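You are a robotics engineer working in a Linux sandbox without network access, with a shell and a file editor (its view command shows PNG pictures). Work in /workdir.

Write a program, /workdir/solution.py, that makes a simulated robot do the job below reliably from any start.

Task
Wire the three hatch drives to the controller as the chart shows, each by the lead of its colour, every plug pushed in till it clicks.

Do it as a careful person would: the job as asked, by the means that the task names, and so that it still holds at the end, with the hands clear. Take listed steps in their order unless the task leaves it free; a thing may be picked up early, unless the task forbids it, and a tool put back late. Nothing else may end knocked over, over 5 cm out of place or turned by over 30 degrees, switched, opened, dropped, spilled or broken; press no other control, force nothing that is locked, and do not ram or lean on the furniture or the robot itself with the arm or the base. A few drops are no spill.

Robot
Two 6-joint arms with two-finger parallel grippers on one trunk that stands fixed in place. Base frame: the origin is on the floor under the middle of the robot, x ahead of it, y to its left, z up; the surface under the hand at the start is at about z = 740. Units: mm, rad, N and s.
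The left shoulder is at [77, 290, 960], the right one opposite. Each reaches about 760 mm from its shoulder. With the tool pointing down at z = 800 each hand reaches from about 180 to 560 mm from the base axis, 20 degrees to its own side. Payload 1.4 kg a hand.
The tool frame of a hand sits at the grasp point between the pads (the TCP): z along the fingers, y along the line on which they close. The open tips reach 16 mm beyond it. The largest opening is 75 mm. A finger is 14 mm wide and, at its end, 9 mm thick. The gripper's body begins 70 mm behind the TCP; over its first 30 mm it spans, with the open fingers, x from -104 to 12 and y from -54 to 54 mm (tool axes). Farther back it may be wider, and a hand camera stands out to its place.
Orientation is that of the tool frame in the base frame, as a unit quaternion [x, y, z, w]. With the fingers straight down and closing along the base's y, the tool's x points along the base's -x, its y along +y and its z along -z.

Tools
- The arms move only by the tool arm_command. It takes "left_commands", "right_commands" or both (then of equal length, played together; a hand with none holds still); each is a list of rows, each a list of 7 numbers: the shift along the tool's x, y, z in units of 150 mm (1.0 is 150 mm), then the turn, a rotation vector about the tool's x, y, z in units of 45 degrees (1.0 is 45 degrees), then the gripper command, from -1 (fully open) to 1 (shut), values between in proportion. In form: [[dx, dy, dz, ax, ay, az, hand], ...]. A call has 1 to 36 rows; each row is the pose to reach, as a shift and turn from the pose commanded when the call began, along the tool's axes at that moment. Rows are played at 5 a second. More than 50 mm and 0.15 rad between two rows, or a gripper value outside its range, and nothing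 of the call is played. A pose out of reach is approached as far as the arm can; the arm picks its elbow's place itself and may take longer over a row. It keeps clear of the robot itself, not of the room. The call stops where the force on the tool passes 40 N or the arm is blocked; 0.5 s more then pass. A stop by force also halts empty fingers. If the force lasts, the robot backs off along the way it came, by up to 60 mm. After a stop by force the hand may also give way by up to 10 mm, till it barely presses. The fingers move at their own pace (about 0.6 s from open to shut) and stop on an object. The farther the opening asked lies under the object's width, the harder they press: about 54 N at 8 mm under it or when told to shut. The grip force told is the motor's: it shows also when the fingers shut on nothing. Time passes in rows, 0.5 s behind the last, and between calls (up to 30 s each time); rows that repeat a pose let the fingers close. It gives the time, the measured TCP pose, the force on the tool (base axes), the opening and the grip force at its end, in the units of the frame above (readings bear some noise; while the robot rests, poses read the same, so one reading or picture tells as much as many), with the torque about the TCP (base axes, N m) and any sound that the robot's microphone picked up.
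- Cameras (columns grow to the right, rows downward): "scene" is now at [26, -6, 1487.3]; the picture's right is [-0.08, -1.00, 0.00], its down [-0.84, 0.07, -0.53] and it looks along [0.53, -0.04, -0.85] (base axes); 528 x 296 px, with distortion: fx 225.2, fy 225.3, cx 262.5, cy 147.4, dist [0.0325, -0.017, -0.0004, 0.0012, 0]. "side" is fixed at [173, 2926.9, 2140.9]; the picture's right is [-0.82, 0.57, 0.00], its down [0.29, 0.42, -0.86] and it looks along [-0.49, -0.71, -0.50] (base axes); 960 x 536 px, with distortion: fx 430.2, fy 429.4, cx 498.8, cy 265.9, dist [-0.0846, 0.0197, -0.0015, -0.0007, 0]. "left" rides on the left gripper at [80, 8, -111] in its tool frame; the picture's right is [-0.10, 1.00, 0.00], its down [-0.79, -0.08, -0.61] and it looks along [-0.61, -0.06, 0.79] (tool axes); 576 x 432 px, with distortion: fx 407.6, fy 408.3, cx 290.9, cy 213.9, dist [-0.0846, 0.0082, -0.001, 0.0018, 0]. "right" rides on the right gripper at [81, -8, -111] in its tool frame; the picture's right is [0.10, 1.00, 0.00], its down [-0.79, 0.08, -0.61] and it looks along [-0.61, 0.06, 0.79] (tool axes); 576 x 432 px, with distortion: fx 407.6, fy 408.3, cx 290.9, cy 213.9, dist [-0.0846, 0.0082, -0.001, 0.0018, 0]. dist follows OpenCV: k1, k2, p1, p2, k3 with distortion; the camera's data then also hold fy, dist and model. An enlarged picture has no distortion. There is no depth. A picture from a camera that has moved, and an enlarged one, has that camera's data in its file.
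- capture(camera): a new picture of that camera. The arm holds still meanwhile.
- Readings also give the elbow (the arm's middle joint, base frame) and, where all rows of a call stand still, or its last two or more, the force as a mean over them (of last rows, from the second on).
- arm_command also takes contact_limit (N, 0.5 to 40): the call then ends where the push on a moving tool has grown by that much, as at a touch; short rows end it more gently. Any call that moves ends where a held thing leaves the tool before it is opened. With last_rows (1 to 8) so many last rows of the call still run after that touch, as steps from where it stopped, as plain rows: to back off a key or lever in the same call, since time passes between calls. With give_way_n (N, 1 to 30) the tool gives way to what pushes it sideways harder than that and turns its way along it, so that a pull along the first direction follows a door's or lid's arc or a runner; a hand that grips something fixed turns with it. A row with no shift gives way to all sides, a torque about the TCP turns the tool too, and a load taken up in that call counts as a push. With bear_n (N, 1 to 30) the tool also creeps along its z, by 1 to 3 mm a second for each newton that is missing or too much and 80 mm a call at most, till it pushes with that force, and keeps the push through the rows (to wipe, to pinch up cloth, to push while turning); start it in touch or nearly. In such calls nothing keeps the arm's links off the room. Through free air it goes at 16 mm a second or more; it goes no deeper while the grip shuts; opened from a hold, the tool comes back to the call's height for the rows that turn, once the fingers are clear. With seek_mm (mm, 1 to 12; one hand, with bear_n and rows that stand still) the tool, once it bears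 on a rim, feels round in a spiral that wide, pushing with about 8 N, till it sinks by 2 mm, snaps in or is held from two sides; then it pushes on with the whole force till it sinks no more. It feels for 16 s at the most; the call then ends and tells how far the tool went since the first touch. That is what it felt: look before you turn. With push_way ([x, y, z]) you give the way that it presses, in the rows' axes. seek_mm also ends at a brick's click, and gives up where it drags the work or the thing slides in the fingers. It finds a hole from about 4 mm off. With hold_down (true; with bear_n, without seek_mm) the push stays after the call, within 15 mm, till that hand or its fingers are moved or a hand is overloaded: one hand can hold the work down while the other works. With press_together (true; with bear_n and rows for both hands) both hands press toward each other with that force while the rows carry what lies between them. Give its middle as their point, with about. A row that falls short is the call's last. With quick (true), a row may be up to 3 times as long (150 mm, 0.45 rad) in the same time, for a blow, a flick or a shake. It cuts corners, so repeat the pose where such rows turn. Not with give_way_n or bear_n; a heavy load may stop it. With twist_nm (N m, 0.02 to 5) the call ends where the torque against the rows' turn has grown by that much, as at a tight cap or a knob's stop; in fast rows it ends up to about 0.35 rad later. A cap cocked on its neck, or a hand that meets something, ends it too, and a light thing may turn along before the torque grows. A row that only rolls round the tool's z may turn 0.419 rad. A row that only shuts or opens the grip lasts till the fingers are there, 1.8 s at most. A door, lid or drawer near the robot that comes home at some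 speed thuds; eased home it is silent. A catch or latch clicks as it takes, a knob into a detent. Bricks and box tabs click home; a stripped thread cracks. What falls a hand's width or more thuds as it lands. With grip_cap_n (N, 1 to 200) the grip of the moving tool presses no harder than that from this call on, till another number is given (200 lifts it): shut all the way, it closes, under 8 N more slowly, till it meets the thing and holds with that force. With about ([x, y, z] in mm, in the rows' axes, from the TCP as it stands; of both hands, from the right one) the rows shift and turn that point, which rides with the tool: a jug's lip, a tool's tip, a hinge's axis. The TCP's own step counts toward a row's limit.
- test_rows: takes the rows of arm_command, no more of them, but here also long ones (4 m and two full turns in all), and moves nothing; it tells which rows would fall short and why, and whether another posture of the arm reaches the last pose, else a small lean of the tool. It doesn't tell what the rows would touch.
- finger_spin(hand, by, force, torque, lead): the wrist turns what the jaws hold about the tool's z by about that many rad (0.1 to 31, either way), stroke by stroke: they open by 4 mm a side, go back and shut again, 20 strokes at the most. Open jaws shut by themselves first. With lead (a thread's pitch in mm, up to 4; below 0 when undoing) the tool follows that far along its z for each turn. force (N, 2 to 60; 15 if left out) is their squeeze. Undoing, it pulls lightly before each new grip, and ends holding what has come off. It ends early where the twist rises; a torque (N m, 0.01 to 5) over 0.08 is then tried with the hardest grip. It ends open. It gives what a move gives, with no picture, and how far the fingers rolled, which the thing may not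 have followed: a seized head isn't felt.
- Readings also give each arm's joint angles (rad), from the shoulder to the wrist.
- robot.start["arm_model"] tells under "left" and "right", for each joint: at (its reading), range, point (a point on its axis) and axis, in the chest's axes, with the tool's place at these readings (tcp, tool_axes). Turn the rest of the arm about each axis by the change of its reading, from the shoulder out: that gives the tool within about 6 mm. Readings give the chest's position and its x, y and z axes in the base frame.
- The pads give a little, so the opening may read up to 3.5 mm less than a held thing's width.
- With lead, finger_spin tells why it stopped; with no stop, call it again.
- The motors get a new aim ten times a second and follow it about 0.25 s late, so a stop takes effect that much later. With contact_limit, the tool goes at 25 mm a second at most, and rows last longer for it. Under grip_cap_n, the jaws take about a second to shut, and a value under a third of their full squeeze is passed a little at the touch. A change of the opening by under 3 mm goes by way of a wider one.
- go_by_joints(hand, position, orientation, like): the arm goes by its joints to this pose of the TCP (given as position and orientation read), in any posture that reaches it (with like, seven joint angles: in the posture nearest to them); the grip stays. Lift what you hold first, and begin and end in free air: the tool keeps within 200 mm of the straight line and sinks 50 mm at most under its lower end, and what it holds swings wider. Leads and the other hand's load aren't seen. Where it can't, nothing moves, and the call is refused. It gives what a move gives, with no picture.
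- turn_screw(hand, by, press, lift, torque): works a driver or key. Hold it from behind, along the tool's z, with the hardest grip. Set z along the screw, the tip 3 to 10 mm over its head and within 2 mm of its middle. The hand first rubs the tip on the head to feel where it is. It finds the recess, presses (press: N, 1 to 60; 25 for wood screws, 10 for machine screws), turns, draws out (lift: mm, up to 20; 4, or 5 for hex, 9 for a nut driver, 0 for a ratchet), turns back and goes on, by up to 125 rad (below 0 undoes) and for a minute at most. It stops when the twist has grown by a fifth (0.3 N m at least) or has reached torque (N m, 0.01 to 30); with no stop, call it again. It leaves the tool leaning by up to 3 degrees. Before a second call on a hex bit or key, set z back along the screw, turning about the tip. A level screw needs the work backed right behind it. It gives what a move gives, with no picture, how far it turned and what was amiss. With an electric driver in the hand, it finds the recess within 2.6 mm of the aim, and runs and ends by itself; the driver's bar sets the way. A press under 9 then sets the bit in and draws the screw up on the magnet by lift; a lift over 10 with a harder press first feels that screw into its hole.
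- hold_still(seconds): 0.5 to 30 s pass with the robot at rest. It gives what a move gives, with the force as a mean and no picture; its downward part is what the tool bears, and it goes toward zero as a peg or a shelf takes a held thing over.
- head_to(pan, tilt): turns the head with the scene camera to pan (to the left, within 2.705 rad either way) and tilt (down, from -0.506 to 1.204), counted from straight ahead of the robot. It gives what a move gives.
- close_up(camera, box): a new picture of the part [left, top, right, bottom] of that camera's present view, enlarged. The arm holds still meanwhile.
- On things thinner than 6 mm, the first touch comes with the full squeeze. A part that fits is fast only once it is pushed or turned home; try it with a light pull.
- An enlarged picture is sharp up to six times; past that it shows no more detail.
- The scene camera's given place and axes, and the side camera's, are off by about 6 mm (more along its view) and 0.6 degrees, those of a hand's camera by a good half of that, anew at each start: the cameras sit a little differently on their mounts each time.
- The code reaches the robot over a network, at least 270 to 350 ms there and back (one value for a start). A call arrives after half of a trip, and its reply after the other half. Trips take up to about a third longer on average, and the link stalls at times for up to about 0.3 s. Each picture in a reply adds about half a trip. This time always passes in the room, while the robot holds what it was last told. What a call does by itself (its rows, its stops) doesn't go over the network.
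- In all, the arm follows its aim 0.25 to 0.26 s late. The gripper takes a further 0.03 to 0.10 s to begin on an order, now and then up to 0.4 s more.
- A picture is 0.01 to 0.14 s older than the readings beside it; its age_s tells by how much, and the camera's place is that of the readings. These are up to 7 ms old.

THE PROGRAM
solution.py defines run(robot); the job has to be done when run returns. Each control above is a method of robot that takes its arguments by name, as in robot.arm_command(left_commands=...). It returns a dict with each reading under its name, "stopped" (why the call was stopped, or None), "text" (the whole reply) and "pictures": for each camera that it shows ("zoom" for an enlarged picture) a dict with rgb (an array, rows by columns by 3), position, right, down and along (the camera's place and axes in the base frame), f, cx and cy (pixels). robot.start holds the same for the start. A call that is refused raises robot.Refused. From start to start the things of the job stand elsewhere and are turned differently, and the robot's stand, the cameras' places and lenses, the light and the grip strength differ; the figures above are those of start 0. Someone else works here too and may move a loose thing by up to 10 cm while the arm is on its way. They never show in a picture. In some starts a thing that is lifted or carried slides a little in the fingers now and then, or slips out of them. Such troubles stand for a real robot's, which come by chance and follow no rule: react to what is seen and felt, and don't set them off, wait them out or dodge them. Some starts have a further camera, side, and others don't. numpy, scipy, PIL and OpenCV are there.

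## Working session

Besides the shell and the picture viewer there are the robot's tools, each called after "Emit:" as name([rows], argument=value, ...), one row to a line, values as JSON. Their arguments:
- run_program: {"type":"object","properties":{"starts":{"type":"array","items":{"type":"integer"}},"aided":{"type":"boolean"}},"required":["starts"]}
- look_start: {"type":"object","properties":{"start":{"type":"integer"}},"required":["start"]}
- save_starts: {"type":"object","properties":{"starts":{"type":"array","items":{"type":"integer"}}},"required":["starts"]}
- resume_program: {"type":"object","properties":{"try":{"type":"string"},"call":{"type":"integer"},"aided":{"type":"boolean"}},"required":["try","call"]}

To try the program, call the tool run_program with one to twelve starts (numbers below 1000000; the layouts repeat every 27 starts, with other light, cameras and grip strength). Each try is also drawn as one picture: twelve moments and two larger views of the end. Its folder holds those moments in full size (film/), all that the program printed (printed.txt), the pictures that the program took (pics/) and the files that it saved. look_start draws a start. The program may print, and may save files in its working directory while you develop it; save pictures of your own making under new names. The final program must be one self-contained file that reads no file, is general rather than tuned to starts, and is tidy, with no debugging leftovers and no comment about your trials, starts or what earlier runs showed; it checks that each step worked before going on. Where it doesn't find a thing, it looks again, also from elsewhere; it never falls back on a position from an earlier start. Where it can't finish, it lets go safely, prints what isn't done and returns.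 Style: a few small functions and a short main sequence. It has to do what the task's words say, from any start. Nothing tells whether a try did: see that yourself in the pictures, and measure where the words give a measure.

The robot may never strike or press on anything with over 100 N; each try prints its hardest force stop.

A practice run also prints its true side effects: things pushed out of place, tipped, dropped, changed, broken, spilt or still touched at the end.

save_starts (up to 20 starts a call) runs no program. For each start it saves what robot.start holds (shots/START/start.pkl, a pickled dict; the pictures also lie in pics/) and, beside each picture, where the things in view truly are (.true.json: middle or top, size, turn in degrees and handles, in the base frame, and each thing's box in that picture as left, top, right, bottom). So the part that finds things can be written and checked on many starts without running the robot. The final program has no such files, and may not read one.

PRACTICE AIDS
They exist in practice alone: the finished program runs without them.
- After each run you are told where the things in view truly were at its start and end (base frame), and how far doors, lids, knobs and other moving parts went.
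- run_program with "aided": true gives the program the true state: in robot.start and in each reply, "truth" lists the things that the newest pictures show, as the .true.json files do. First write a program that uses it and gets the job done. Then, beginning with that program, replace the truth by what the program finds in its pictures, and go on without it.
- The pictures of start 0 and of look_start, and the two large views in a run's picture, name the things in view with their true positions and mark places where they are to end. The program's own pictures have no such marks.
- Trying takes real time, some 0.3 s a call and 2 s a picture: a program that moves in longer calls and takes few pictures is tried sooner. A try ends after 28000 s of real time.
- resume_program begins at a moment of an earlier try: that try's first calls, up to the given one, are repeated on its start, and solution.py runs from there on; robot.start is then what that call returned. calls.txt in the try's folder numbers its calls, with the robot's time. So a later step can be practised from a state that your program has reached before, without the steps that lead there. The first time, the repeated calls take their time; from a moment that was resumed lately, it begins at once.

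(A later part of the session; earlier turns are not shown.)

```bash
    """Middle and radius of the ring that these two contours bound, if they do."""
    if len(outer) < 48 or not 0.04 < cv2.contourArea(hole) / cv2.contourArea(outer) < 0.32:
        return None
    centre, size, angle = cv2.fitEllipse(outer)
    to_circle = 2 * turn([0, 0, np.radians(angle)])[:2, :2] / np.maximum(size, 1e-3)
    rim, inner = ((contour[:, 0] - centre) @ to_circle for contour in (outer, hole))
    big, small = (norm(points - points.mean(0), axis=1) for points in (rim, inner))
    if big.std() < 0.035 and small.std() < 0.16 * small.mean() and norm(inner.mean(0)) < 0.13:
        return np.r_[centre, max(size) / 2]
    return None


def find_rings(picture):
    """Pixels of the light rings round the sockets."""
    grey = cv2.resize(picture.channels().mean(0), None, fx=3, fy=3, interpolation=cv2.INTER_CUBIC)
    groups = []
    for level in np.geomspace(28, 204, 22):
        contours, links = cv2.findContours((grey > level).astype(np.uint8), cv2.RETR_CCOMP, cv2.CHAIN_APPROX_NONE)
        for hole, link in zip(contours, links[0] if contours else []):
            ring = ring_between(contours[link[3]], hole) if link[3] >= 0 else None
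            if ring is not None:
                group = next((group for group in groups if norm(group[0][:2] - ring[:2]) < ring[2] / 2), None)
                groups.append([ring]) if group is None else group.append(ring)
    rings = [(np.median(group, 0) - [1, 1, 0]) / 3 for group in groups]
    return [ring[:2] for ring in rings if 0.8 < ring[2] / picture.scale(picture.on_level(ring[:2], SOCKET_LEVEL)) / RING_RADIUS < 1.35]


def find_fingertips(pictures, expected):
    """Pixels of the open fingers' tips, which are dark in all pictures."""
    grey = np.max([picture.rgb.min(2) for picture in pictures], 0).astype(np.float32)
    tips = []
    for corner in expected.astype(int) - 30:
        patch = cv2.resize(grey[corner[1]:corner[1] + 60, corner[0]:corner[0] + 60], None, fx=4, fy=4, interpolation=cv2.INTER_CUBIC)
        rows, columns = np.nonzero(patch <= (np.percentile(patch, 5) + np.median(patch)) / 2)
        tips.append(corner + (np.array([columns[rows < rows.min() + 12].mean(), rows.min()]) - 1.5) / 4)
    return np.array(tips)


# The chart

def find_bar(picture, colour):
    """Right end and run of the chart's line of that colour. The hand camera sees the chart upside down."""
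    labels, count = ndimage.label(picture.mask(colour))
    for label in np.argsort(-np.bincount(labels.ravel())[1:])[:4] + 1:
        pixels = np.argwhere(labels == label)[:, ::-1].astype(np.float32)
        middle, size, angle = cv2.minAreaRect(pixels)
        run = turn([0, 0, np.radians(angle)])[:2, np.argmax(size)] * max(size)
        if 50 < max(size) and 6 * min(size) < max(size) < 30 * min(size) and len(pixels) > 0.65 * np.prod(size) and abs(run[1]) < abs(run[0]):
            run *= -np.sign(run[0])
            return middle + run / 2, run
    raise Trouble(f"no {colour} line seen on the chart")


def read_letter(picture, end, run):
    """The letter on the tile at the end of a line, told by how many holes it has."""
    down, right = np.mgrid[-0.24:0.24:96j, -0.06:0.54:120j][..., None]
    patch = sample(picture.channels()[0], end + right * run + down * run[::-1] * [-1, 1]).clip(0, 255).astype(np.uint8)
    light = patch > cv2.threshold(patch, 0, 1, cv2.THRESH_OTSU)[0]
    labels, _ = ndimage.label(light)
    sizes = np.bincount(labels.ravel())
    sizes[np.r_[0, labels[0], labels[-1], labels[:, 0], labels[:, -1]]] = 0
    letter = labels == sizes.argmax()
    holes = (np.bincount(ndimage.label(ndimage.binary_fill_holes(letter) & ~letter)[0].ravel())[1:] > 0.015 * sizes.max()).sum()
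    dbg.patch(patch)  #D
    if not 200 < sizes.max() < 2000 or holes > 2:
        raise Trouble("a letter of the chart is not clear")
    return "CAB"[holes]


def read_chart(arm, controller):
    """Colour and controller socket for drives 1, 2 and 3."""
    for aside, distance, pitch in product((-70, -140, 0, 80), (560, 500), (45, 38)):
        spot = controller + [250, aside, 75]
        if arm.face(spot, distance, [pitch], 0):
            picture = arm.zoom(spot, 480)
            dbg.show(picture, "chart")  #D
            try:
                rows = sorted(((colour, *find_bar(picture, colour)) for colour in COLOURS), key=lambda row: -row[1][1])
                chart = [(colour, read_letter(picture, end, run)) for colour, end, run in rows]
            except Trouble:
                continue
            if len({letter for _, letter in chart}) == 3:
                return chart
    raise Trouble("the chart could not be read")


# The arms. Their errors are 6 joint offsets, 4 sags, 6 joint gains, and the shift and turn of the camera on its mount.

Posture = namedtuple("Posture", "angles pivots spindles tool loads")
USUAL_ERRORS = np.r_[[0] * 6, 0.02, 0.08, 0.4, 0.2, [0] * 12]
ERROR_SPREAD = np.r_[1.5, 2.5, 2.5, 3, 2, 2.5, 0.1, 0.2, 0.6, 0.5, [1] * 6, 2, 2, 4, 0.3, 0.3, 0.3]
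MIDDLE_ANGLES = np.array([0, 0.8, 1.0, 1.1, 1.57, 0])


def bend(posture, errors):
    """The motion that takes a pose of the hand as read to the true one."""
    sag = np.r_[0, errors[6:10], 0] * (posture.loads - [0, 7, 4.5, 0, 0, 0])
    slips = np.radians(errors[:6] + sag + errors[10:16] * (posture.angles - [0, 0.4, 1.3, 1, 1.57, 0]))
    return chain(posture.pivots, posture.spindles * slips[..., None])[-1]


def mount_error(errors):
    return rigid(errors[16:19], turn(np.radians(errors[19:])))


def true_camera(posture, pose_read, errors):
    return bend(posture, errors) @ pose_read @ mount_error(errors)


class Arm:
    def __init__(self, robot, side):
        self.robot, self.side, self.readings = robot, side, dict(robot.start)
        self.sign = 1 if side == "left" else -1
        model, chest = robot.start["arm_model"][side], np.array(robot.start["chest position"])
        self.at, self.limits, pivots, self.spindles = (np.array(model[key])[JOINTS] for key in ("at", "range", "point", "axis"))
        self.pivots, self.home = pivots + chest, rigid(model["tcp"] + chest, np.array(model["tool_axes"]).T)
        self.camera = robot.start["pictures"][side]
        self.mount = inv(self.tool_read()) @ camera_pose(self.camera)
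        self.errors, self.aim, self.opening, self.hold = USUAL_ERRORS, self.tool_read(), 75, None

    def read(self, name):
        return self.readings[f"{self.side}_{name}"]

    def angles(self):
        return np.array(self.read("joint angles"))[JOINTS]

    def tool_read(self):
        return rigid(self.read("position"), Rotation.from_quat(self.read("orientation")).as_matrix())

    def tool(self):
        return bend(self.posture(self.angles()), self.errors) @ self.tool_read()

    def posture(self, angles):
        links = chain(self.pivots, self.spindles * (angles - self.at)[:, None])
        pivots, spindles, tool = apply(links, self.pivots), apply(links, self.spindles) - links[:, :3, 3], links[-1] @ self.home
        masses = np.array([(pivots[1] + pivots[2]) / 2, (pivots[2] + pivots[3]) / 2, pivots[4], pivots[5], 0.6 * pivots[5] + 0.4 * tool[:3, 3]])
        levers = np.cross(masses - pivots[:, None], [0, 0, -1]) @ spindles[..., None]
        return Posture(angles, pivots, spindles, tool, np.triu(levers[..., 0], -1) @ [0.012, 0.01, 0.004, 0.004, 0.007])

    def solve(self, tool_read, angles=MIDDLE_ANGLES):
        for _ in range(30):
            now = self.posture(angles)
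            gap = np.r_[tool_read[:3, 3] - now.tool[:3, 3], 200 * turn_vector(tool_read @ inv(now.tool))]
            if np.abs(gap).max() < 0.02:
                break
            slopes = np.c_[np.cross(now.spindles, now.tool[:3, 3] - now.pivots), 200 * now.spindles]
            step = np.linalg.solve(slopes @ slopes.T + 25 * np.eye(6), slopes @ gap)
            angles = np.clip(angles + step * min(1, 0.5 / np.abs(step).max()), *self.limits.T)
        return angles

    def angles_for(self, tool):
        """Joint readings at which the tool truly stands at that pose."""
        angles = self.solve(tool)
        for _ in range(3):
            angles = self.solve(inv(bend(self.posture(angles), self.errors)) @ tool, angles)
        return angles

    def reaches(self, tool, margin=0.05):
        posture = self.posture(self.angles_for(tool))
        return norm((bend(posture, self.errors) @ posture.tool - tool)[:3]) < 1 and np.abs(posture.angles[:, None] - self.limits).min() > margin

    def play(self, poses):
        """Command these poses, given as the arm reads them, and tell whether the call ran to its end."""
        steps = inv(self.aim) @ np.array(poses)
        rows = [np.r_[step[:3, 3] / 150, turn_vector(step) / (np.pi / 4), 1 - 2 * self.opening / 75].tolist() for step in steps]
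        try:
            self.readings.update(self.robot.arm_command(**{f"{self.side}_commands": rows}))
        except self.robot.Refused as refusal:
            raise Trouble(f"a move was refused: {refusal}") from refusal
        self.aim = self.tool_read() if self.readings["stopped"] else poses[-1]
        dbg.reply(self)  #D
        return not self.readings["stopped"]

    def glide(self, start, end, pace):
        """Turn evenly from one set of joint angles to another, with the TCP on a straight line."""
        ends = [self.posture(angles).tool[:3, 3] for angles in (start, end)]
        count = int(max(norm(ends[1] - ends[0]) / pace, np.abs(end - start).sum() / 0.1)) + 1
        poses = [rigid(place, self.posture(angles).tool[:3, :3]) for place, angles in zip(np.linspace(*ends, count + 1), np.linspace(start, end, count + 1))]
        return all(self.play(poses[first:first + 35] + poses[first:first + 35][-1:]) for first in range(1, len(poses), 35))

    def move(self, tool, within=np.inf, pace=30):
        """Go to a true pose. Each joint is commanded past its goal by as much as it trails."""
        goal = self.angles_for(tool)
        for _ in range(6):
            now = self.solve(self.tool_read(), self.angles())
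            lag, way = self.solve(self.aim, now) - now, np.clip((goal - now) / 0.001, -1, 1)
            change = way * np.clip(0.8 * FRICTION - np.sign(way) * lag, 0, 1.6 * FRICTION)
            lead = np.clip(lag + change, -0.1, 0.1)
            finished = self.glide(now + lead, goal + lead, pace)
            dbg.moved(self, tool, within, _)  #D
            if not finished or norm(apply(self.tool(), FINGERTIP) - apply(tool, FINGERTIP)) < within:
                break
        return norm(self.tool()[:3, 3] - tool[:3, 3])

    def rise(self):
        if self.tool()[2, 3] < TRAVEL_LEVEL - 5:
            self.move(overhead(self.tool()), pace=15)

    def travel(self, tool, within=np.inf):
        """Go up, across above the boxes, and down."""
        self.rise()
        if tool[2, 3] < TRAVEL_LEVEL - 5:
            self.move(overhead(tool))
        return self.move(tool, within, pace=20 if within < np.inf else 30)

    def push(self, tool, point, forces):
        """Aim so far past a pose that the soft joints press along +x at that point, and the hand doesn't tilt."""
        goal = self.posture(self.angles_for(tool))
        give = np.cross(goal.spindles, point - goal.pivots)[:, 0] / STIFFNESS
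        finished = self.play([self.posture(goal.angles + force * give).tool for force in forces])
        heard = self.heard()
        if finished:
            self.glide(goal.angles + forces[-1] * give, self.angles(), 30)
        return heard + self.heard()

    def heard(self):
        return " ".join(line for line in self.readings["text"].splitlines() if line.startswith("heard"))

    def open_to(self, opening):
        self.opening, self.hold = opening, None
        self.play([self.aim])

    def holds_plug(self):
        return self.opening == 0 and 12.3 < self.read("grip_width") < 15.2

    def park(self):
        self.travel(hand([280, self.sign * 380, 980]))

    def face(self, point, distance=280, pitches=(10, 0, 20, -10, 30), yaw=None):
        """Bring a point into the camera's view, clear of the fingers, if the arm can."""
        if yaw is None:
            yaw = np.degrees(np.arctan2(*(point - self.pivots[0])[1::-1])) / 2
        for pitch in pitches:
            tool = hand(point, yaw, pitch) @ rigid(-self.mount[:3, 3] - distance * CLEAR_RAY)
            if tool[0, 3] > 200 and self.reaches(tool):
                self.travel(tool)
                return True
        return False

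    def look(self):
        return Picture(self.robot.capture(camera=self.side)["pictures"][self.side], self)

    def zoom(self, point, width):
        """An enlarged picture that spans that many mm round a point."""
        local = apply(inv(self.tool() @ self.mount @ mount_error(self.errors)), point)
        flat, camera, size = local[:2] / local[2], self.camera, np.array(self.camera["rgb"].shape[1::-1])
        pixel = [camera["cx"], camera["cy"]] + camera["f"] * flat * (1 + camera["dist"][0] * flat @ flat)
        half = size / 2 * np.clip(width * camera["f"] / local[2] / size[0], 1 / 6, 1)
        pixel = np.clip(pixel, half, size - half)
        reply = self.robot.close_up(camera=self.side, box=np.r_[pixel - half, pixel + half].astype(int).tolist())
        return Picture(reply["pictures"]["zoom"], self)


class Survey:
    """Rings and plugs seen from many poses. That each must stand in one place tells the arm's errors."""

    OPEN_TIPS = np.array([[6.2, -39.4, 15.6], [6.2, 39.4, 15.6]])

    def __init__(self, arm):
        self.arm, self.pictures, self.sightings, self.kinds, self.places = arm, [], [], [], np.zeros((0, 3))

    def look_from(self, x, y, z, yaw, pitch):
        self.arm.travel(hand([x, self.arm.sign * y, z], self.arm.sign * yaw, pitch))
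        picture = self.arm.look()
        self.pictures.append(picture)
        for pixel in find_rings(picture):
            self.note(picture, "ring", picture.on_level(pixel, SOCKET_LEVEL))
        for colour in COLOURS:
            for plug in find_plugs(picture, colour):
                self.note(picture, colour, np.r_[plug[:2, 3], PLUG_LEVEL])
        if self.sightings:
            self.calibrate()

    def note(self, picture, kind, place):
        same = [mark for mark, known in enumerate(self.places) if self.kinds[mark] == kind and norm((known - place) * [0.6, 1, 1]) < 30]
        if not same:
            self.kinds.append(kind)
            self.places = np.r_[self.places, [place]]
        self.sightings.append((picture, (same + [len(self.kinds) - 1])[0], picture.project(place)))

    def calibrate(self):
        arm, (pictures, marks, pixels), lens = self.arm, zip(*self.sightings), self.pictures[0].lens
        postures = Posture(*map(np.array, zip(*(picture.posture for picture in pictures))))
        poses_read, middle = np.array([picture.pose_read for picture in pictures]), arm.posture(MIDDLE_ANGLES)
        tips = apply(inv(arm.mount), self.OPEN_TIPS) @ lens.T
        pixels = np.r_[pixels, find_fingertips(self.pictures, tips[:, :2] / tips[:, 2:])]

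        def misfit(x):
            errors, places = x[:22], np.c_[x[22:].reshape(-1, 2), self.places[:, 2]]
            seen = apply(inv(true_camera(postures, poses_read, errors)), places[list(marks)])
            seen = np.r_[seen, apply(inv(arm.mount @ mount_error(errors)), self.OPEN_TIPS)] @ lens.T
            drift = (bend(middle, errors) @ middle.tool - middle.tool)[:3, 3]
            return (seen[:, :2] / seen[:, 2:] - pixels).ravel() / 1.2, np.r_[(errors - USUAL_ERRORS) / ERROR_SPREAD, drift / 3]
        x = minimise(misfit, np.r_[arm.errors, self.places[:, :2].ravel()], 4)
        arm.errors, self.places[:, :2] = x[:22], x[22:].reshape(-1, 2)
        self.fit = np.median(np.abs(misfit(x)[0])), misfit(x)[0][-4:]  #D

    def found(self, kind):
        """Places of that kind, from the arm's own side inward."""
        return sorted((place for known, place in zip(self.kinds, self.places) if known == kind), key=lambda place: -self.arm.sign * place[1])

    def sockets(self):
        """Three evenly spaced rings in a row, from left to right, or none."""
        rows = [np.array(row[::self.arm.sign]) for row in combinations(self.found("ring"), 3)]
        rows = [row for row in rows if np.ptp(row[:, 0]) < 15 and abs(row[:, 1] @ [1, -2, 1]) < 12 and row[0, 1] - row[1, 1] > 45]
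        return next((list(row) for row in rows if row[0, 0] < min(row[0, 0] for row in rows) + 50), [])


def survey(arm):
    seen = Survey(arm)
    for view in SURVEY:
        seen.look_from(*view)
    for view in MORE_SURVEY:
        if not seen.sockets():
            seen.look_from(*view)
    dbg.say(arm.side, "sockets", np.array(seen.sockets()).ravel(), "fit", *seen.fit, len(seen.pictures), len(seen.sightings), "mount", arm.errors[16:])  #D
    if not seen.sockets():
        raise Trouble(f"the sockets on the {arm.side} were not found")
    arm.park()
    return seen


# The job

@dataclass(eq=False)
class End:
    """One end of a lead, and the socket that it belongs in."""
    colour: str
    name: str
    arm: Arm
    socket: np.ndarray
    lies: np.ndarray  # where the plug was last known to be
    room: np.ndarray = None  # table map of the distance to the other leads
    seated: bool = False

    def facing(self, x, y=0.0, z=0.0):
        return rigid(self.socket + [x, y, z])


def plan(left, right):
    """The six ends: those nearest to the boxes first, and last the one that strings the longest lead across."""
    right.park()
    drives, controller = survey(left), survey(right)
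    if drives.sockets()[-1][1] < controller.sockets()[0][1] + 30:
        raise Trouble("the drives could not be told from the controller")
    chart = read_chart(right, controller.sockets()[1])
    dbg.say("chart", chart)  #D
    ends = []
    for number, (colour, letter) in enumerate(chart):
        for seen, index, name in ((drives, number, f"drive {number + 1}"), (controller, "ABC".index(letter), f"controller {letter}")):
            socket = seen.sockets()[index]
            lies = next((place for place in seen.found(colour) if place[0] < socket[0] - 12), socket * [1, 1, 0] + [-120, 0, PLUG_LEVEL])
            ends.append(End(colour, name, seen.arm, socket, lies))
    longest = max(COLOURS, key=lambda colour: np.ptp([end.socket[1] for end in ends if end.colour == colour]))
    ends.sort(key=lambda end: end.socket[0] - end.lies[0])
    last = [end for end in ends if end.colour == longest][-1]
    return sorted(ends, key=lambda end: end is last)


def obstacles(ends):
    """Lower and upper corners of the boxes and of the plugs that stick out of them."""
    boxes = [end.socket + [[0, -47, -50], [120, 47, BOX_TOP - SOCKET_LEVEL]] for end in ends]
    return np.array(boxes + [end.socket + [[-55, -8, -15], [0, 8, 8]] for end in ends if end.seated])


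def locate(end):
    """Look for the plug where it was last, then all over this arm's side of the table."""
    arm = end.arm
    spots = [np.array([end.socket[0] - back, arm.sign * y, PLUG_LEVEL]) for back, y in product((80, 200), range(0, 600, 130))]
    for spot in [end.lies] + sorted(spots, key=lambda spot: norm(spot - end.lies)):
        if not arm.face(spot):
            continue
        picture = arm.look()
        dbg.show(picture, "find " + end.name)  #D
        for plug in find_plugs(picture, end.colour):
            if plug[0, 3] < end.socket[0] - 12 and arm.sign * plug[1, 3] > -80:
                others = sum(picture.mask(colour) for colour in COLOURS if colour != end.colour)
                end.lies, end.room = plug[:3, 3], depth_inside(picture.table_map((others == 0).astype(np.uint8)))
                dbg.say(" found", plug[:3, 3], heading(plug), dbg.truth(end))  #D
                return plug
    raise Trouble("the plug was not found")


def opening_for(skew):
    return 26 + 0.45 * abs(skew)


def can_grasp(arm, plug, pitch, skew, boxes, margin=0.05):
    tool = plug @ grasp(pitch, skew)
    return clearance(tool, opening_for(skew), boxes) > 6 and arm.reaches(tool, margin) and arm.reaches(overhead(tool), margin)


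def choose_grasp(arm, plug, boxes):
    """Pitch and skew: if possible a grip that serves for plugging in, else one from above for moving the plug."""
    skews = sorted(range(-32, 33, 4), key=abs)
    for pitch, skew in [*product([40], skews[:13]), *product([35, 45], skews[:13]), *((pitch, skew) for skew in skews for pitch in (0, 15, -15))]:
        if can_grasp(arm, plug, pitch, skew, boxes):
            return pitch, skew
    raise Trouble("the plug lies out of reach")


def pick(end, plug, boxes):
    arm = end.arm
    for attempt in range(4):
        pitch, skew = choose_grasp(arm, plug, boxes)
        arm.opening, hover = opening_for(skew), raised(plug @ grasp(pitch, skew), 28)
        if attempt and norm((hover - arm.tool())[:3] * [40, 40, 40, 1]) < 12:
            break
        arm.travel(hover, within=4)
        plug, share = fit_plug(arm.zoom(plug[:3, 3], 70), end.colour, plug, [6, 6, 4, 10, 3, 3], 6)
        dbg.keep(f"hover {end.name}"); dbg.say(" hover", pitch, skew, plug[:3, 3], heading(plug), "tilt", np.degrees(plug[2, :2]), f"{share:.2f}", dbg.truth(end))  #D
        if share < 0.5:
            raise Trouble("the plug was not where it had been seen")
        plug = frame(plug[:3, 3], heading(plug))
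    target = plug @ grasp(pitch, skew)
    arm.move(raised(target, 15), within=1.5, pace=10)
    miss = arm.move(target, within=1.5, pace=5)
    dbg.say(" down", (arm.tool() - target)[:3, 3], dbg.truth(end))  #D
    if miss > 6:
        raise Trouble("the fingers did not get down beside the plug")
    arm.open_to(0)
    dbg.say(" width", arm.read("grip_width"))  #D
    if not arm.holds_plug():
        raise Trouble("the fingers did not close on the plug alone")
    arm.hold = inv(grasp(pitch))
    arm.rise()


def serves(end, boxes):
    """Whether the plug sits firmly in the fingers, and so that they stay clear of the box when it is home."""
    hold = end.arm.hold
    along, _, height = apply(inv(hold), FINGERTIP)
    home = end.facing(-BODY[0]) @ inv(hold)
    return along > -16 and height < 2 and clearance(home, 2 * BODY[1], boxes) > 1.5 and end.arm.reaches(home, 0.01)


def look_at_socket(end, spread, reach):
    """Measure the hold and the socket in one picture. Tells how much of the socket's ring was seen."""
    arm = end.arm
    if not arm.holds_plug():
        raise Trouble("the plug slipped out of the fingers")
    tool = arm.tool()
    picture = arm.zoom((apply(tool, arm.hold[:3, 3]) + end.socket) / 2, 80)
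    free = picture.beside_fingers(tool, arm.read("grip_width"))
    plug, share = fit_plug(picture, end.colour, tool @ arm.hold, [3, 0.5, 3, 0.7, 5, 0.7], 4, free)
    socket, seen = fit_ring(picture, end.socket, spread, reach, free)
    dbg.keep(f"look {end.name}"); dbg.say(" look tip", apply(inv(inv(tool) @ plug), FINGERTIP), "pitch", np.degrees(np.arcsin((inv(tool) @ plug)[2, 0])), f"{share:.2f} ring", socket, f"{seen:.2f} rel", plug[:3, 3] - socket, dbg.truth(end, True))  #D
    if share < 0.15:
        raise Trouble("the plug is not seen in the fingers")
    arm.hold = inv(tool) @ plug
    if seen > 0.2:
        end.socket = socket
    return seen


def line_up(end, boxes):
    """Bring the pin just before the socket, measuring anew at each step."""
    arm = end.arm
    for x, z, spread, reach in ((-46, -4, [1, 2, 2], 3), (-31, 0, [0.3, 0.5, 0.5], 1.5)):
        for _ in range(3):
            if not serves(end, boxes):
                raise Trouble("the plug needs a new grip")
            arm.move(end.facing(x, 0, z) @ inv(arm.hold), within=1, pace=10)
            look_at_socket(end, spread, reach)
            if norm(apply(arm.tool(), arm.hold[:3, 3]) - end.facing(x, 0, z)[:3, 3]) < 3:
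                break


def press_home(end, y, z):
    """Slide the pin in and push. Tells whether the plug clicked."""
    arm = end.arm
    arm.move(end.facing(-29, y, z) @ inv(arm.hold), within=0.7, pace=5)
    dbg.say(" before", apply(arm.tool(), arm.hold[:3, 3]) - end.socket)  #D
    arm.move(end.facing(-18, y, z) @ inv(arm.hold), pace=2)
    dbg.say(" slid", apply(arm.tool(), arm.hold[:3, 3]) - end.socket)  #D
    heard = arm.push(end.facing(-15, y, z) @ inv(arm.hold), end.socket, [1, 2, 4, 6, 8, 12, 16, 20])
    dbg.say(" pressed", apply(arm.tool(), arm.hold[:3, 3]) - end.socket, heard)  #D
    return "snap" in heard or "click" in heard


def insert(end, boxes):
    arm = end.arm
    if not serves(end, boxes):
        raise Trouble("the plug needs a new grip")
    for aside in (-20, 20, -35):
        arm.travel(end.facing(-55, arm.sign * aside, 60) @ inv(arm.hold))
        if look_at_socket(end, [5, 5, 4], 7) > 0.5:
            break
    for y, z in ((0, 0), (0, 0), (0, 1.8), (0, -1.8), (1.8, 0), (-1.8, 0)):
        line_up(end, boxes)
        if press_home(end, y, z):
            end.seated = True
            return
    raise Trouble("the plug did not click")


def resting_place(end, boxes):
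    """A free spot near where the plug lay, at which it can be gripped well."""
    arm = end.arm
    shifts = sorted(product(range(-100, 101, 20), repeat=2), key=norm)
    for (x, y), yaw, wanted in ((shift, yaw, wanted) for wanted in (25, 12, -1) for shift in shifts for yaw in (45, 30)):
        plug = frame([end.lies[0] + x, end.lies[1] + y, PLUG_LEVEL], arm.sign * yaw)
        if plug[0, 3] < end.socket[0] - 70 and sample(end.room, plug[None, :2, 3] - TABLE_MAP[:2, 2]) > wanted:
            if can_grasp(arm, plug, 40, 0, boxes, 0.15) and clearance(plug @ inv(arm.hold), 30, boxes) > 6 and arm.reaches(plug @ inv(arm.hold)):
                return plug
    return frame([end.socket[0] - 120, end.lies[1], PLUG_LEVEL])


def let_go(end, boxes):
    """Release the plug, on the table unless it is in its socket, and take the hand away."""
    arm = end.arm
    if not end.seated and arm.hold is not None and arm.read("grip_width") > 3:
        if arm.tool()[2, 3] < BOX_TOP:
            arm.move(rigid([-25, 0, 0]) @ arm.tool(), within=5, pace=10)
        plug = resting_place(end, boxes)
        dbg.say(" put down", plug[:3, 3], heading(plug))  #D
        arm.travel(raised(plug, 12) @ inv(arm.hold))
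        arm.move(raised(plug, 1) @ inv(arm.hold), pace=4)
        end.lies = plug[:3, 3]
    arm.open_to(max(arm.opening, 30))
    arm.rise()


def connect(end, ends):
    boxes = obstacles(ends)
    for _ in range(6):
        dbg.say(end.colour, end.name, "try", _)  #D
        try:
            pick(end, locate(end), boxes)
            insert(end, boxes)
        except Trouble as trouble:
            print(f"{end.colour} plug for {end.name}: {trouble}")
        let_go(end, boxes)
        if end.seated:
            return


def still_seated(end):
    place = end.facing(-BODY[0])
    if not end.arm.face(place[:3, 3], 260, (20, 10, 30, 0)):
        return True
    plug, share = fit_plug(end.arm.zoom(place[:3, 3], 90), end.colour, place, [5, 5, 2, 2, 2, 2], 6)
    dbg.keep(f"check {end.name}"); dbg.say("check", end.name, plug[:3, 3] - end.socket, f"{share:.2f}", dbg.truth(end, True))  #D
    return share > 0.3


def take_turn(arm, arms):
    """Get the other arm out of this one's way."""
    for other in arms:
        if other is not arm and other.tool()[1, 3] * other.sign < 360 or other is not arm and other.tool()[2, 3] < 950:
            other.park()


def wire(ends, arms):
    for _ in range(3):
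        for end in [end for end in ends if not end.seated]:
            take_turn(end.arm, arms)
            connect(end, ends)
        for end in sorted((end for end in ends if end.seated), key=lambda end: end.socket[1]):
            take_turn(end.arm, arms)
            end.seated = still_seated(end)
        if all(end.seated for end in ends):
            return


@dbg.wrap  #D
def run(robot):
    arms, ends = (Arm(robot, "left"), Arm(robot, "right")), []
    try:
        ends = plan(*arms)
        wire(ends, arms)
    except Trouble as trouble:
        print(f"Stopped: {trouble}")
    for arm in arms:
        arm.park()
    missing = [f"{end.colour} lead to {end.name}" for end in ends if not end.seated] if ends else ["all three leads"]
    print("Not done: " + ", ".join(missing) if missing else "All six plugs clicked home.")
E
cat > dev/dbg.py <<'E'
import pickle, time, traceback, numpy as np, cv2
from scipy.spatial.transform import Rotation
np.set_printoptions(precision=1,suppress=True,linewidth=220)
LOG=[]; TILES=[]; FITS=[]; OUT=[]; ECHO=False
class Proxy:
    def __init__(s,robot): s._r=robot; s.start=robot.start; s.Refused=robot.Refused; LOG.append(('start',{},robot.start))
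    def __getattr__(s,n):
        def f(**k):
            r=getattr(s._r,n)(**k); q=dict(r)
            q['pictures']={c:{a:b for a,b in p.items() if a!='rgb'} for c,p in r.get('pictures',{}).items()}
            LOG.append((n,k,q)); return r
        return f
def say(*a):
    t=f'{len(LOG)-1:3d} '+' '.join(f'{v:.1f}' if isinstance(v,float) else str(v) for v in a); OUT.append(t)
    if ECHO: print(t)
def truth(end,rel=False):
    for n,k,r in LOG[::-1]:
        if n in('capture','close_up'):
            ts=[t for t in r.get('truth',[]) if t['name']==end.colour+' plug']
            if not ts: return ''
            ref=end.socket if rel else end.lies
            t=min(ts,key=lambda t:np.linalg.norm(np.array(t['centre'])-ref))
            return f"T{np.array(t['centre']).astype(int)} {t['tilt']}"
def fit(p,model,edges,share): FITS.append((p,model,edges,share)); del FITS[:-6]
def tile(im,label):
    im=cv2.resize(im,(384,288),interpolation=cv2.INTER_AREA); cv2.putText(im,f'{len(LOG)-1} {label}',(3,14),0,.5,(0,255,255),1); TILES.append(im)
def show(p,label): tile(p.rgb[...,::-1].copy(),label)
def patch(p):
    n=patch.n=getattr(patch,'n',-1)+1; TILES[-1][-48:,n%3*62:n%3*62+60]=cv2.resize(p,(60,48))[...,None]
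def keep(label):
    if not FITS: return
    p=FITS[-1][0]; im=p.rgb[...,::-1].copy()
    for q,m,e,s in FITS:
        if q is p:
            for a in m: cv2.circle(im,tuple(np.round(a).astype(int).tolist()),1,(255,0,255),-1)
            for a in e: cv2.circle(im,tuple(np.round(a).astype(int).tolist()),1,(0,255,0),-1)
    tile(im,label)
def reply(arm):
    r=arm.readings
    odd=[l for l in r['text'].splitlines() if not l.startswith(('time_s','left','right','chest','head pan','stops so'))]
    if odd: say('   !',' | '.join(odd)[:200])
def moved(arm,tool,within,k):
    if within<np.inf and (k>=3): say('   mv',k,(arm.tool()-tool)[:3,3],np.degrees(Rotation.from_matrix(arm.tool()[:3,:3]@tool[:3,:3].T).as_rotvec()))
def save(prefix=''):
    open(prefix+'trace.txt','w').write('\n'.join(OUT)+'\n')
    for k in range(0,len(TILES),20):
        t=TILES[k:k+20]; t+=[t[0]*0]*(-len(t)%5); cv2.imwrite(f'{prefix}dbg{k//20}.jpg',np.vstack([np.hstack(t[i:i+5]) for i in range(0,len(t),5)]))
def wrap(run):
    def go(robot):
        for l in(LOG,TILES,FITS,OUT): l.clear()
        t=time.process_time()
        try: run(Proxy(robot))
        except Exception: say(traceback.format_exc()); raise
        finally:
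            say('cpu',time.process_time()-t)
            if not ECHO: pickle.dump(LOG,open('log.pkl','wb')); save()
    return go
E
cat > dev/build.sh <<'E'
#!/bin/bash
# build.sh dev|final
cd /workdir
if [ "$1" = final ]; then grep -v '#D$' dev/main.py > solution.py; else cp dev/main.py solution.py; fi
python3 -c "import solution" && wc -l solution.py
E
chmod +x dev/build.sh; dev/build.sh dev
cat > tmp/t5.py <<'E'
import sys,pickle,glob,time; sys.path.insert(0,'dev')
from main import *
import dbg
class R: pass
P=pickle.load(open('tmp/poses.pkl','rb'))
L={0:(550,0),1:(550,-150),2:(500,-50),3:(500,-50),4:(450,-50),5:(550,-50),6:(450,0),7:(550,-150),8:(550,50),9:(500,0),10:(550,0),11:(450,-100),12:(550,-150),13:(550,50),14:(500,0),15:(500,-50),16:(500,-50),17:(500,-150),18:(550,-100),19:(450,50),20:(550,-150),21:(500,-50),22:(550,-150),23:(450,-100),24:(450,-50),25:(550,-150),26:(450,0)}
if __name__=='__main__':
  for s in map(int,sys.argv[1:]):
    log=pickle.load(open(glob.glob(f'runs/00[678]_start{s}/log.pkl')[0],'rb')); rob=R(); rob.start=log[0][2]
    for side in('left','right'):
        a=Arm(rob,side); sv=Survey(a); a.travel=lambda *k:None; t=time.time()
        for n,k,r in log:
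            if 'left_position' in r: a.readings.update(r)
            if n=='capture' and k['camera']==side:
                a.look=lambda:Picture(r['pictures'][side],a); sv.look_from(0,0,0,0,0)
        f,y0=L[s]; tr=np.array([[f,y0+y,782] for y in((385,237.5,90) if side=='left' else(-100,-166,-232))])
        so=np.array(sv.sockets())
        print(s,side,(so-tr)[:,:2].ravel() if len(so) else None,'plugs',*[next((p for p in sv.found(c) if p[0]<f-12),np.zeros(3))[:2]-P[s]['plugs'][c,side][:2] for c in COLOURS],'fit %.2f'%sv.fit[0],sv.fit[1],len(sv.sightings),a.errors[16:19],'%.1fs'%(time.time()-t))
E
python3 tmp/t5.py $(seq 0 26)
```

```text
841 solution.py
0 left [-6.1 -4.  -5.6 -3.3 -4.4 -3.7] plugs [-7.4  0.8] [-7.9  2.6] [-6.6  1.9] fit 0.32 [ 0.5  0.1 -0.2  0.5] 26 [ 1.4  2.  -1.5] 7.3s
0 right [5.6 0.7 5.7 1.3 5.5 1.8] plugs [ 4.5 -1.8] [ 5.5 -1. ] [5.9 0.3] fit 0.15 [-0.1 -0.1  0.2 -0.3] 31 [ 0.2 -2.7 -2.1] 7.2s
1 left [ 0.9 -2.2  2.6 -0.   3.3  2.7] plugs [2.8 2.7] [1.5 2.5] [2.6 1.6] fit 0.12 [ 0.1 -0.  -0.  -0. ] 22 [ 1.4 -0.6 -0.6] 7.5s
1 right [ 3.  -0.5  3.2  0.4  2.9  0.9] plugs [ 2.  -2.5] [ 2.4 -0.8] [ 2.9 -2.5] fit 0.12 [ 0.  -0.1  0.1 -0.1] 37 [ 0.7 -2.2 -2.8] 8.0s
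2 left [-5.5 -1.8 -5.5 -1.9 -5.3 -1.7] plugs [-7.1  2. ] [-9.2  1.7] [-6.   2.9] fit 0.31 [ 0.4  0.1 -0.3  0.3] 25 [ 2.4  0.6 -3.5] 6.6s
2 right [-7.8  5.8 -8.4  5.4 -8.7  5.1] plugs [-13.1   0.8] [-11.6   2.1] [-11.2   1.7] fit 0.26 [ 0.2  0.5  0.2 -0.3] 35 [ 0.   0.5 -9.2] 7.7s
3 left [ 1.3 -1.9  0.6 -0.6  0.3 -0.2] plugs [-0.6  3.1] [-275. -292.] [1.  3.5] fit 0.18 [-0.3 -0.5 -0.1 -0.2] 20 [ 0.7 -3.8 -2.9] 6.9s
3 right [-0.1  1.   0.3  2.   0.5  3.1] plugs [0.4 0.3] [0.8 0. ] [0.7 0.7] fit 0.18 [-0.1  0.3  0.4 -0.2] 31 [-1.7  0.9 -0.9] 7.3s
4 left [-5.1 -7.  -3.4 -5.7 -1.3 -5.4] plugs [-4.9 -3.1] [-3.6 -3.2] [-5.  -1.9] fit 0.36 [-0.1 -0.1 -0.4  0.1] 26 [-0.3 -0.6 -0.9] 8.0s
4 right [-3.7  2.  -3.5  1.8 -3.3  2.2] plugs [-6.8 -6.6] [-4.2 -4.9] [-4.2 -0.5] fit 0.20 [ 0.5 -0.1 -0.1  0.1] 26 [-1.8 -0.3  5.9] 6.4s
5 left [-1.4 -6.9  0.4 -3.8  2.8 -1.9] plugs [-1.1 -3.8] [ 0.5 -2.4] [ 0.3 -1.8] fit 0.36 [ 0.2 -0.4 -0.4  0.5] 23 [0.  1.4 6.3] 7.4s
5 right [-2.3  1.6 -2.2  1.8 -1.9  2.1] plugs [-3.3 -0.9] [-2.9 -3.4] [-4.5 -2.2] fit 0.19 [ 0.5  0.2 -0.6 -0.1] 30 [-0.5 -1.4  2.8] 7.5s
6 left [ 4.8 -2.   5.  -1.4  5.1 -1. ] plugs [3.2 2.7] [3.5 4.1] [4.9 2.2] fit 0.20 [ 0.2 -0.1 -0.7  0.3] 16 [-1.1  1.  10.4] 6.2s
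6 right [-3.3  2.6 -3.6  2.6 -3.6  2.9] plugs [-5.6 -0.4] [-5.3  2.4] [-4.4 -1.1] fit 0.36 [ 0.   0.4  0.3 -0.5] 25 [-1.9 -1.2 -2.7] 6.6s
7 left [-0.4 -5.4  1.1 -5.4  1.6 -5.6] plugs [-3.   1.3] [-3.4 -2.3] [-2.3 -1.5] fit 0.21 [ 0.2  0.1 -0.4  0.6] 19 [0.5 4.1 2. ] 6.2s
7 right [-0.7 -3.   0.2 -2.4  0.8 -2.3] plugs [-0.8 -5.3] [-0.4 -8.3] [ 0.1 -6.7] fit 0.18 [ 0.  -0.2  0.1  0.5] 30 [-0.5  3.1 -1.9] 8.0s
8 left [-2.6  0.2 -4.  -1.2 -5.  -1.8] plugs [-7.   7.8] [-8.1  3.7] [-4.3  6.3] fit 0.21 [ 0.2 -0.  -0.5  0.1] 33 [-1.3 -0.7 -4.7] 8.3s
8 right [10.7  8.9 10.7  7.3 11.2  6.1] plugs [6.  5.8] [ 6.4 -1.9] [9.7 5.4] fit 0.16 [ 0.4  0.4 -0.1 -0.8] 22 [ 1.2 -1.3  6.2] 8.1s
9 left [-2.7 -2.6 -3.2 -1.2 -3.4  0.2] plugs [-3.4  3.6] [-3.9  4.4] [-3.9  3.3] fit 0.16 [ 0.2  0.3 -0.5 -0.1] 27 [0.1 0.2 0.6] 8.5s
9 right [-1.   3.9 -2.9  3.8 -3.5  3.8] plugs [-6.1  1.3] [-3.5  1.2] [-4.5  1.3] fit 0.23 [ 0.5 -0.1  0.1  0.1] 28 [ 2.7 -1.  -0. ] 8.2s
10 left [ 0.6 -4.3  0.7 -4.   1.1 -3.8] plugs [-1.4  0.2] [-1.3  2.1] [-370. -328.] fit 0.21 [ 0.2 -0.3 -0.6  0.3] 27 [-0.6 -0.6  4.5] 7.3s
10 right [-2.7  1.8 -1.6  2.4 -0.6  3. ] plugs [-1.3 -1.9] [-3.6 -0.8] [-2.  -2.4] fit 0.18 [ 0.2  0.2 -0.1 -0.1] 29 [-0.2 -0.9 -1.2] 7.3s
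11 left [-9.7 -6.7 -5.9 -6.9 -1.  -7.7] plugs [-12.7  -1.5] [-8.4 -7.9] [-8.6 -2.2] fit 0.31 [ 0.3 -0.2 -0.7  0.3] 21 [-0.4 -2.  -3.7] 7.3s
11 right [-2.5  0.5 -2.4  0.7 -2.5  0.7] plugs [-4.5 -1.8] [-6.1 -5.2] [-4.1 -2.8] fit 0.21 [ 0.4  0.1  0.3 -0.1] 35 [-0.2 -0.2  0.5] 8.1s
12 left [ 1.3 -3.6  1.3 -1.7  1.6  0.2] plugs [1.9 1.7] [0.8 0.5] [1.4 1. ] fit 0.22 [-0.5 -0.4  0.4  0.7] 28 [ 1.1  1.9 -7. ] 7.1s
12 right [-2.2 -1.7 -2.1 -1.2 -1.9 -1. ] plugs [-3.1 -2.9] [-3.3 -5.4] [-3.5 -3.2] fit 0.24 [-0.2  0.5  0.7  0.2] 32 [  1.4   3.5 -13. ] 7.1s
13 left [ 7.7 -3.7  6.4 -1.6  5.7  0.8] plugs [6.8 1.2] [6.6 1.9] [7.7 1.8] fit 0.23 [ 0.  -0.  -0.1 -0.1] 27 [3.7 1.5 6.6] 7.5s
13 right [-0.5 -0.3 -0.1  0.1  0.3  0.7] plugs [-0.6 -2.8] [ 0.  -2.4] [ 0.2 -2.3] fit 0.16 [0.1 0.1 0.4 0.2] 26 [ 2.2  2.3 -5.8] 7.4s
14 left [ 9.6 -2.   9.4  0.4  9.2  3. ] plugs [9.8 2.7] [9.5 3.1] [10.2  3.5] fit 0.28 [-0.9 -0.5  0.5 -0.2] 20 [ 0.1 -1.5 -1. ] 7.3s
14 right [2.4 2.5 2.7 2.9 2.6 3.1] plugs [ 0.7 -0.8] [1.4 0.7] [3.1 1.5] fit 0.14 [-0.2  0.7 -0.1 -0.5] 24 [-3.9  1.7 -1. ] 7.5s
15 left [-3.7 -4.6 -2.2 -2.3  0.1 -0.2] plugs [-1.8  1. ] [-1.2 -0.1] [-329. -222.] fit 0.26 [-0.4 -0.1 -0.2  0.2] 24 [-1.9 -0.4 -4.8] 8.4s
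15 right [ 7.6 -1.   7.8 -0.3  8.   0.7] plugs [ 7.4 -2.6] [ 6.4 -2.1] [ 8.3 -2.1] fit 0.13 [ 0.  -0.6  0.9 -0. ] 31 [ 3.3 -1.6  5.8] 8.2s
16 left [ 2.8 -3.6  2.  -1.3  1.5 -0.1] plugs [2.  2.1] [0.5 3.1] [3.1 3. ] fit 0.21 [-0.   0.2 -0.3 -0.3] 20 [1.  1.1 6.6] 6.8s
16 right [2.3 0.2 2.2 1.1 2.  1.9] plugs [ 1.1 -0.9] [ 1.2 -0.4] [0.9 0.1] fit 0.24 [ 0.2  0.6  0.4 -0.4] 32 [3.4 1.  2.9] 7.9s
17 left [ 0.2 -3.4  0.3 -2.8  1.2 -2.2] plugs [-0.8 -0.1] [-2.2  2.6] [-0.4  0.9] fit 0.19 [ 0.3 -0.1 -0.4  0.1] 16 [ 0.5 -1.3  1.2] 6.6s
17 right [-6.8 -1.3 -6.9 -0.9 -6.6 -1.1] plugs [-7.  -5.8] [-9.6 -3. ] [-10.1  -4.6] fit 0.18 [ 0.1  0.7 -0.  -0. ] 30 [ 0.9  2.9 -8. ] 7.3s
18 left [-3.2 -4.7 -1.3 -3.9  1.2 -3.9] plugs [-4.6  0.3] [-4.2 -1.9] [-356. -250.] fit 0.25 [ 0.3  0.2 -0.3  0.3] 21 [-0.2  2.  -1.6] 7.8s
18 right [-2.   0.2 -2.   0.4 -2.   0.7] plugs [-3.5 -1.4] [-4.  -3.9] [-3.1 -1.9] fit 0.15 [ 0.7  0.   0.1 -0. ] 33 [ 3.6 -0.6  1.5] 8.3s
19 left [-6.6 -5.9 -4.2 -4.8 -2.2 -4.8] plugs [-6.  -2.1] [-7.8 -2.3] [-6.9 -6.7] fit 0.18 [ 0.  -0.4 -0.3  0.7] 20 [ 0.3  1.7 -1.2] 7.9s
19 right [-5.   3.6 -4.7  4.1 -4.5  4.2] plugs [-5.6 -1.6] [-8.1  2.7] [-5.8  2.4] fit 0.37 [ 0.2  0.6  0.1 -0.4] 23 [ 0.8 -1.1 -3.6] 7.8s
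20 left [ -1.9  -8.9  -2.5 -12.   -2.2 -14.3] plugs [-6.9 -6.4] [-6.2 -6.5] [-4.9 -3. ] fit 0.36 [ 0.6  0.3 -0.8  0.6] 25 [-2.8  1.5  2.3] 8.3s
20 right [-3.9 -1.3 -3.7  0.2 -3.5  1.2] plugs [-2.4 -1. ] [-2.5 -1.2] [-2.5 -2. ] fit 0.20 [ 0.   0.   0.4 -0.2] 32 [ 2.1 -2.2 -3.9] 8.0s
21 left [-0.7 -5.9  1.2 -4.5  3.5 -4.8] plugs [-1.9 -0.7] [-2.  -3.2] [-315. -193.] fit 0.15 [-0.3 -0.3 -0.2  0.1] 18 [-0.5 -0.2 -2.5] 6.6s
21 right [ -9.9   0.2  -9.9   0.9 -10.    1.6] plugs [-8.8 -1.2] [-10.8  -2.4] [-10.6  -2.3] fit 0.28 [ 0.   0.2 -0.2  0.5] 32 [ 1.8  1.4 -7.4] 7.9s
22 left [-1.8 -3.5 -0.5 -2.6  1.2 -2.6] plugs [-1.8 -0.4] [-2.7 -0.1] [-1.6  1.7] fit 0.20 [ 0.4  0.  -0.4  0.2] 23 [ 0.2 -0.   0.2] 7.6s
22 right [-2.2  2.3 -3.2  1.7 -3.7 -0.3] plugs [-6.6 -4.2] [-9.4 -0.2] [-6.5 -2.4] fit 0.37 [ 0.3  0.3 -0.1  0.1] 31 [ 2.8  0.4 -0.4] 7.3s
23 left [-6.4 -3.1 -5.  -3.1 -3.  -3.1] plugs [-8.1  3.7] [-8.7  1.7] [-6.2  2.9] fit 0.29 [ 0.3  0.2 -0.8 -0.3] 24 [ 0.1 -0.5  5.2] 8.5s
23 right [-4.5 -1.2 -4.2 -0.8 -4.6 -0.2] plugs [-4.9 -2.5] [-6.  -4.2] [-6.5 -4.4] fit 0.25 [ 0.6  0.5  0.6 -0.2] 32 [ 5.5  1.7 -1.3] 7.8s
24 left [ 9.2 -2.   7.3  1.   5.3  4.3] plugs [8.7 3.9] [9.2 4.8] [9.2 4.2] fit 0.18 [-0.9 -0.3  0.  -0.1] 26 [-2.1 -0.1  1.5] 7.6s
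24 right [-4.4 -0.7 -4.3 -0.2 -4.4  0.3] plugs [-6.8 -4. ] [-8.  -1.6] [-5.2 -2.9] fit 0.21 [ 0.3 -0.  -0.1  0.2] 26 [-0.6  0.7  1.6] 6.3s
25 left [ 0.9 -2.8  2.9 -1.   4.   0.7] plugs [0.5 0. ] [2.2 2.1] [1.5 1.6] fit 0.21 [ 0.  -0.2 -0.1 -0.4] 22 [ 0.5 -3.8  0.8] 5.7s
25 right [-2.2  0.4 -2.8 -0.5 -3.6 -1.9] plugs [-8.5 -3.7] [-9.6 -2.7] [-5.2 -1. ] fit 0.34 [ 0.4  0.3 -0.4 -0.2] 33 [ 0.9 -2.2 -2.9] 6.1s
26 left [ 4.  -4.2  3.6 -3.1  3.3 -2.4] plugs [2.  2.6] [-240. -268.] [ 2.5 -0.5] fit 0.21 [-0.6 -1.  -0.1  0.2] 17 [-1.1 -3.  -0.9] 5.2s
26 right [-5.3  0.8 -5.5  1.1 -5.4  1.2] plugs [-6.9 -2.4] [-9.1 -2.8] [-6.7 -3.1] fit 0.20 [ 0.6  0.7  0.1 -0.1] 24 [ 3.   2.2 -1.8] 6.2s
```

```bash
cd /workdir && sed -i 's/\[1\] \* 6, 2, 2, 4, 0.3, 0.3, 0.3\]/[1] * 6, 2.5, 2.5, 6, 0.3, 0.3, 0.3]/' dev/main.py && dev/build.sh dev
```

```text
841 solution.py
```

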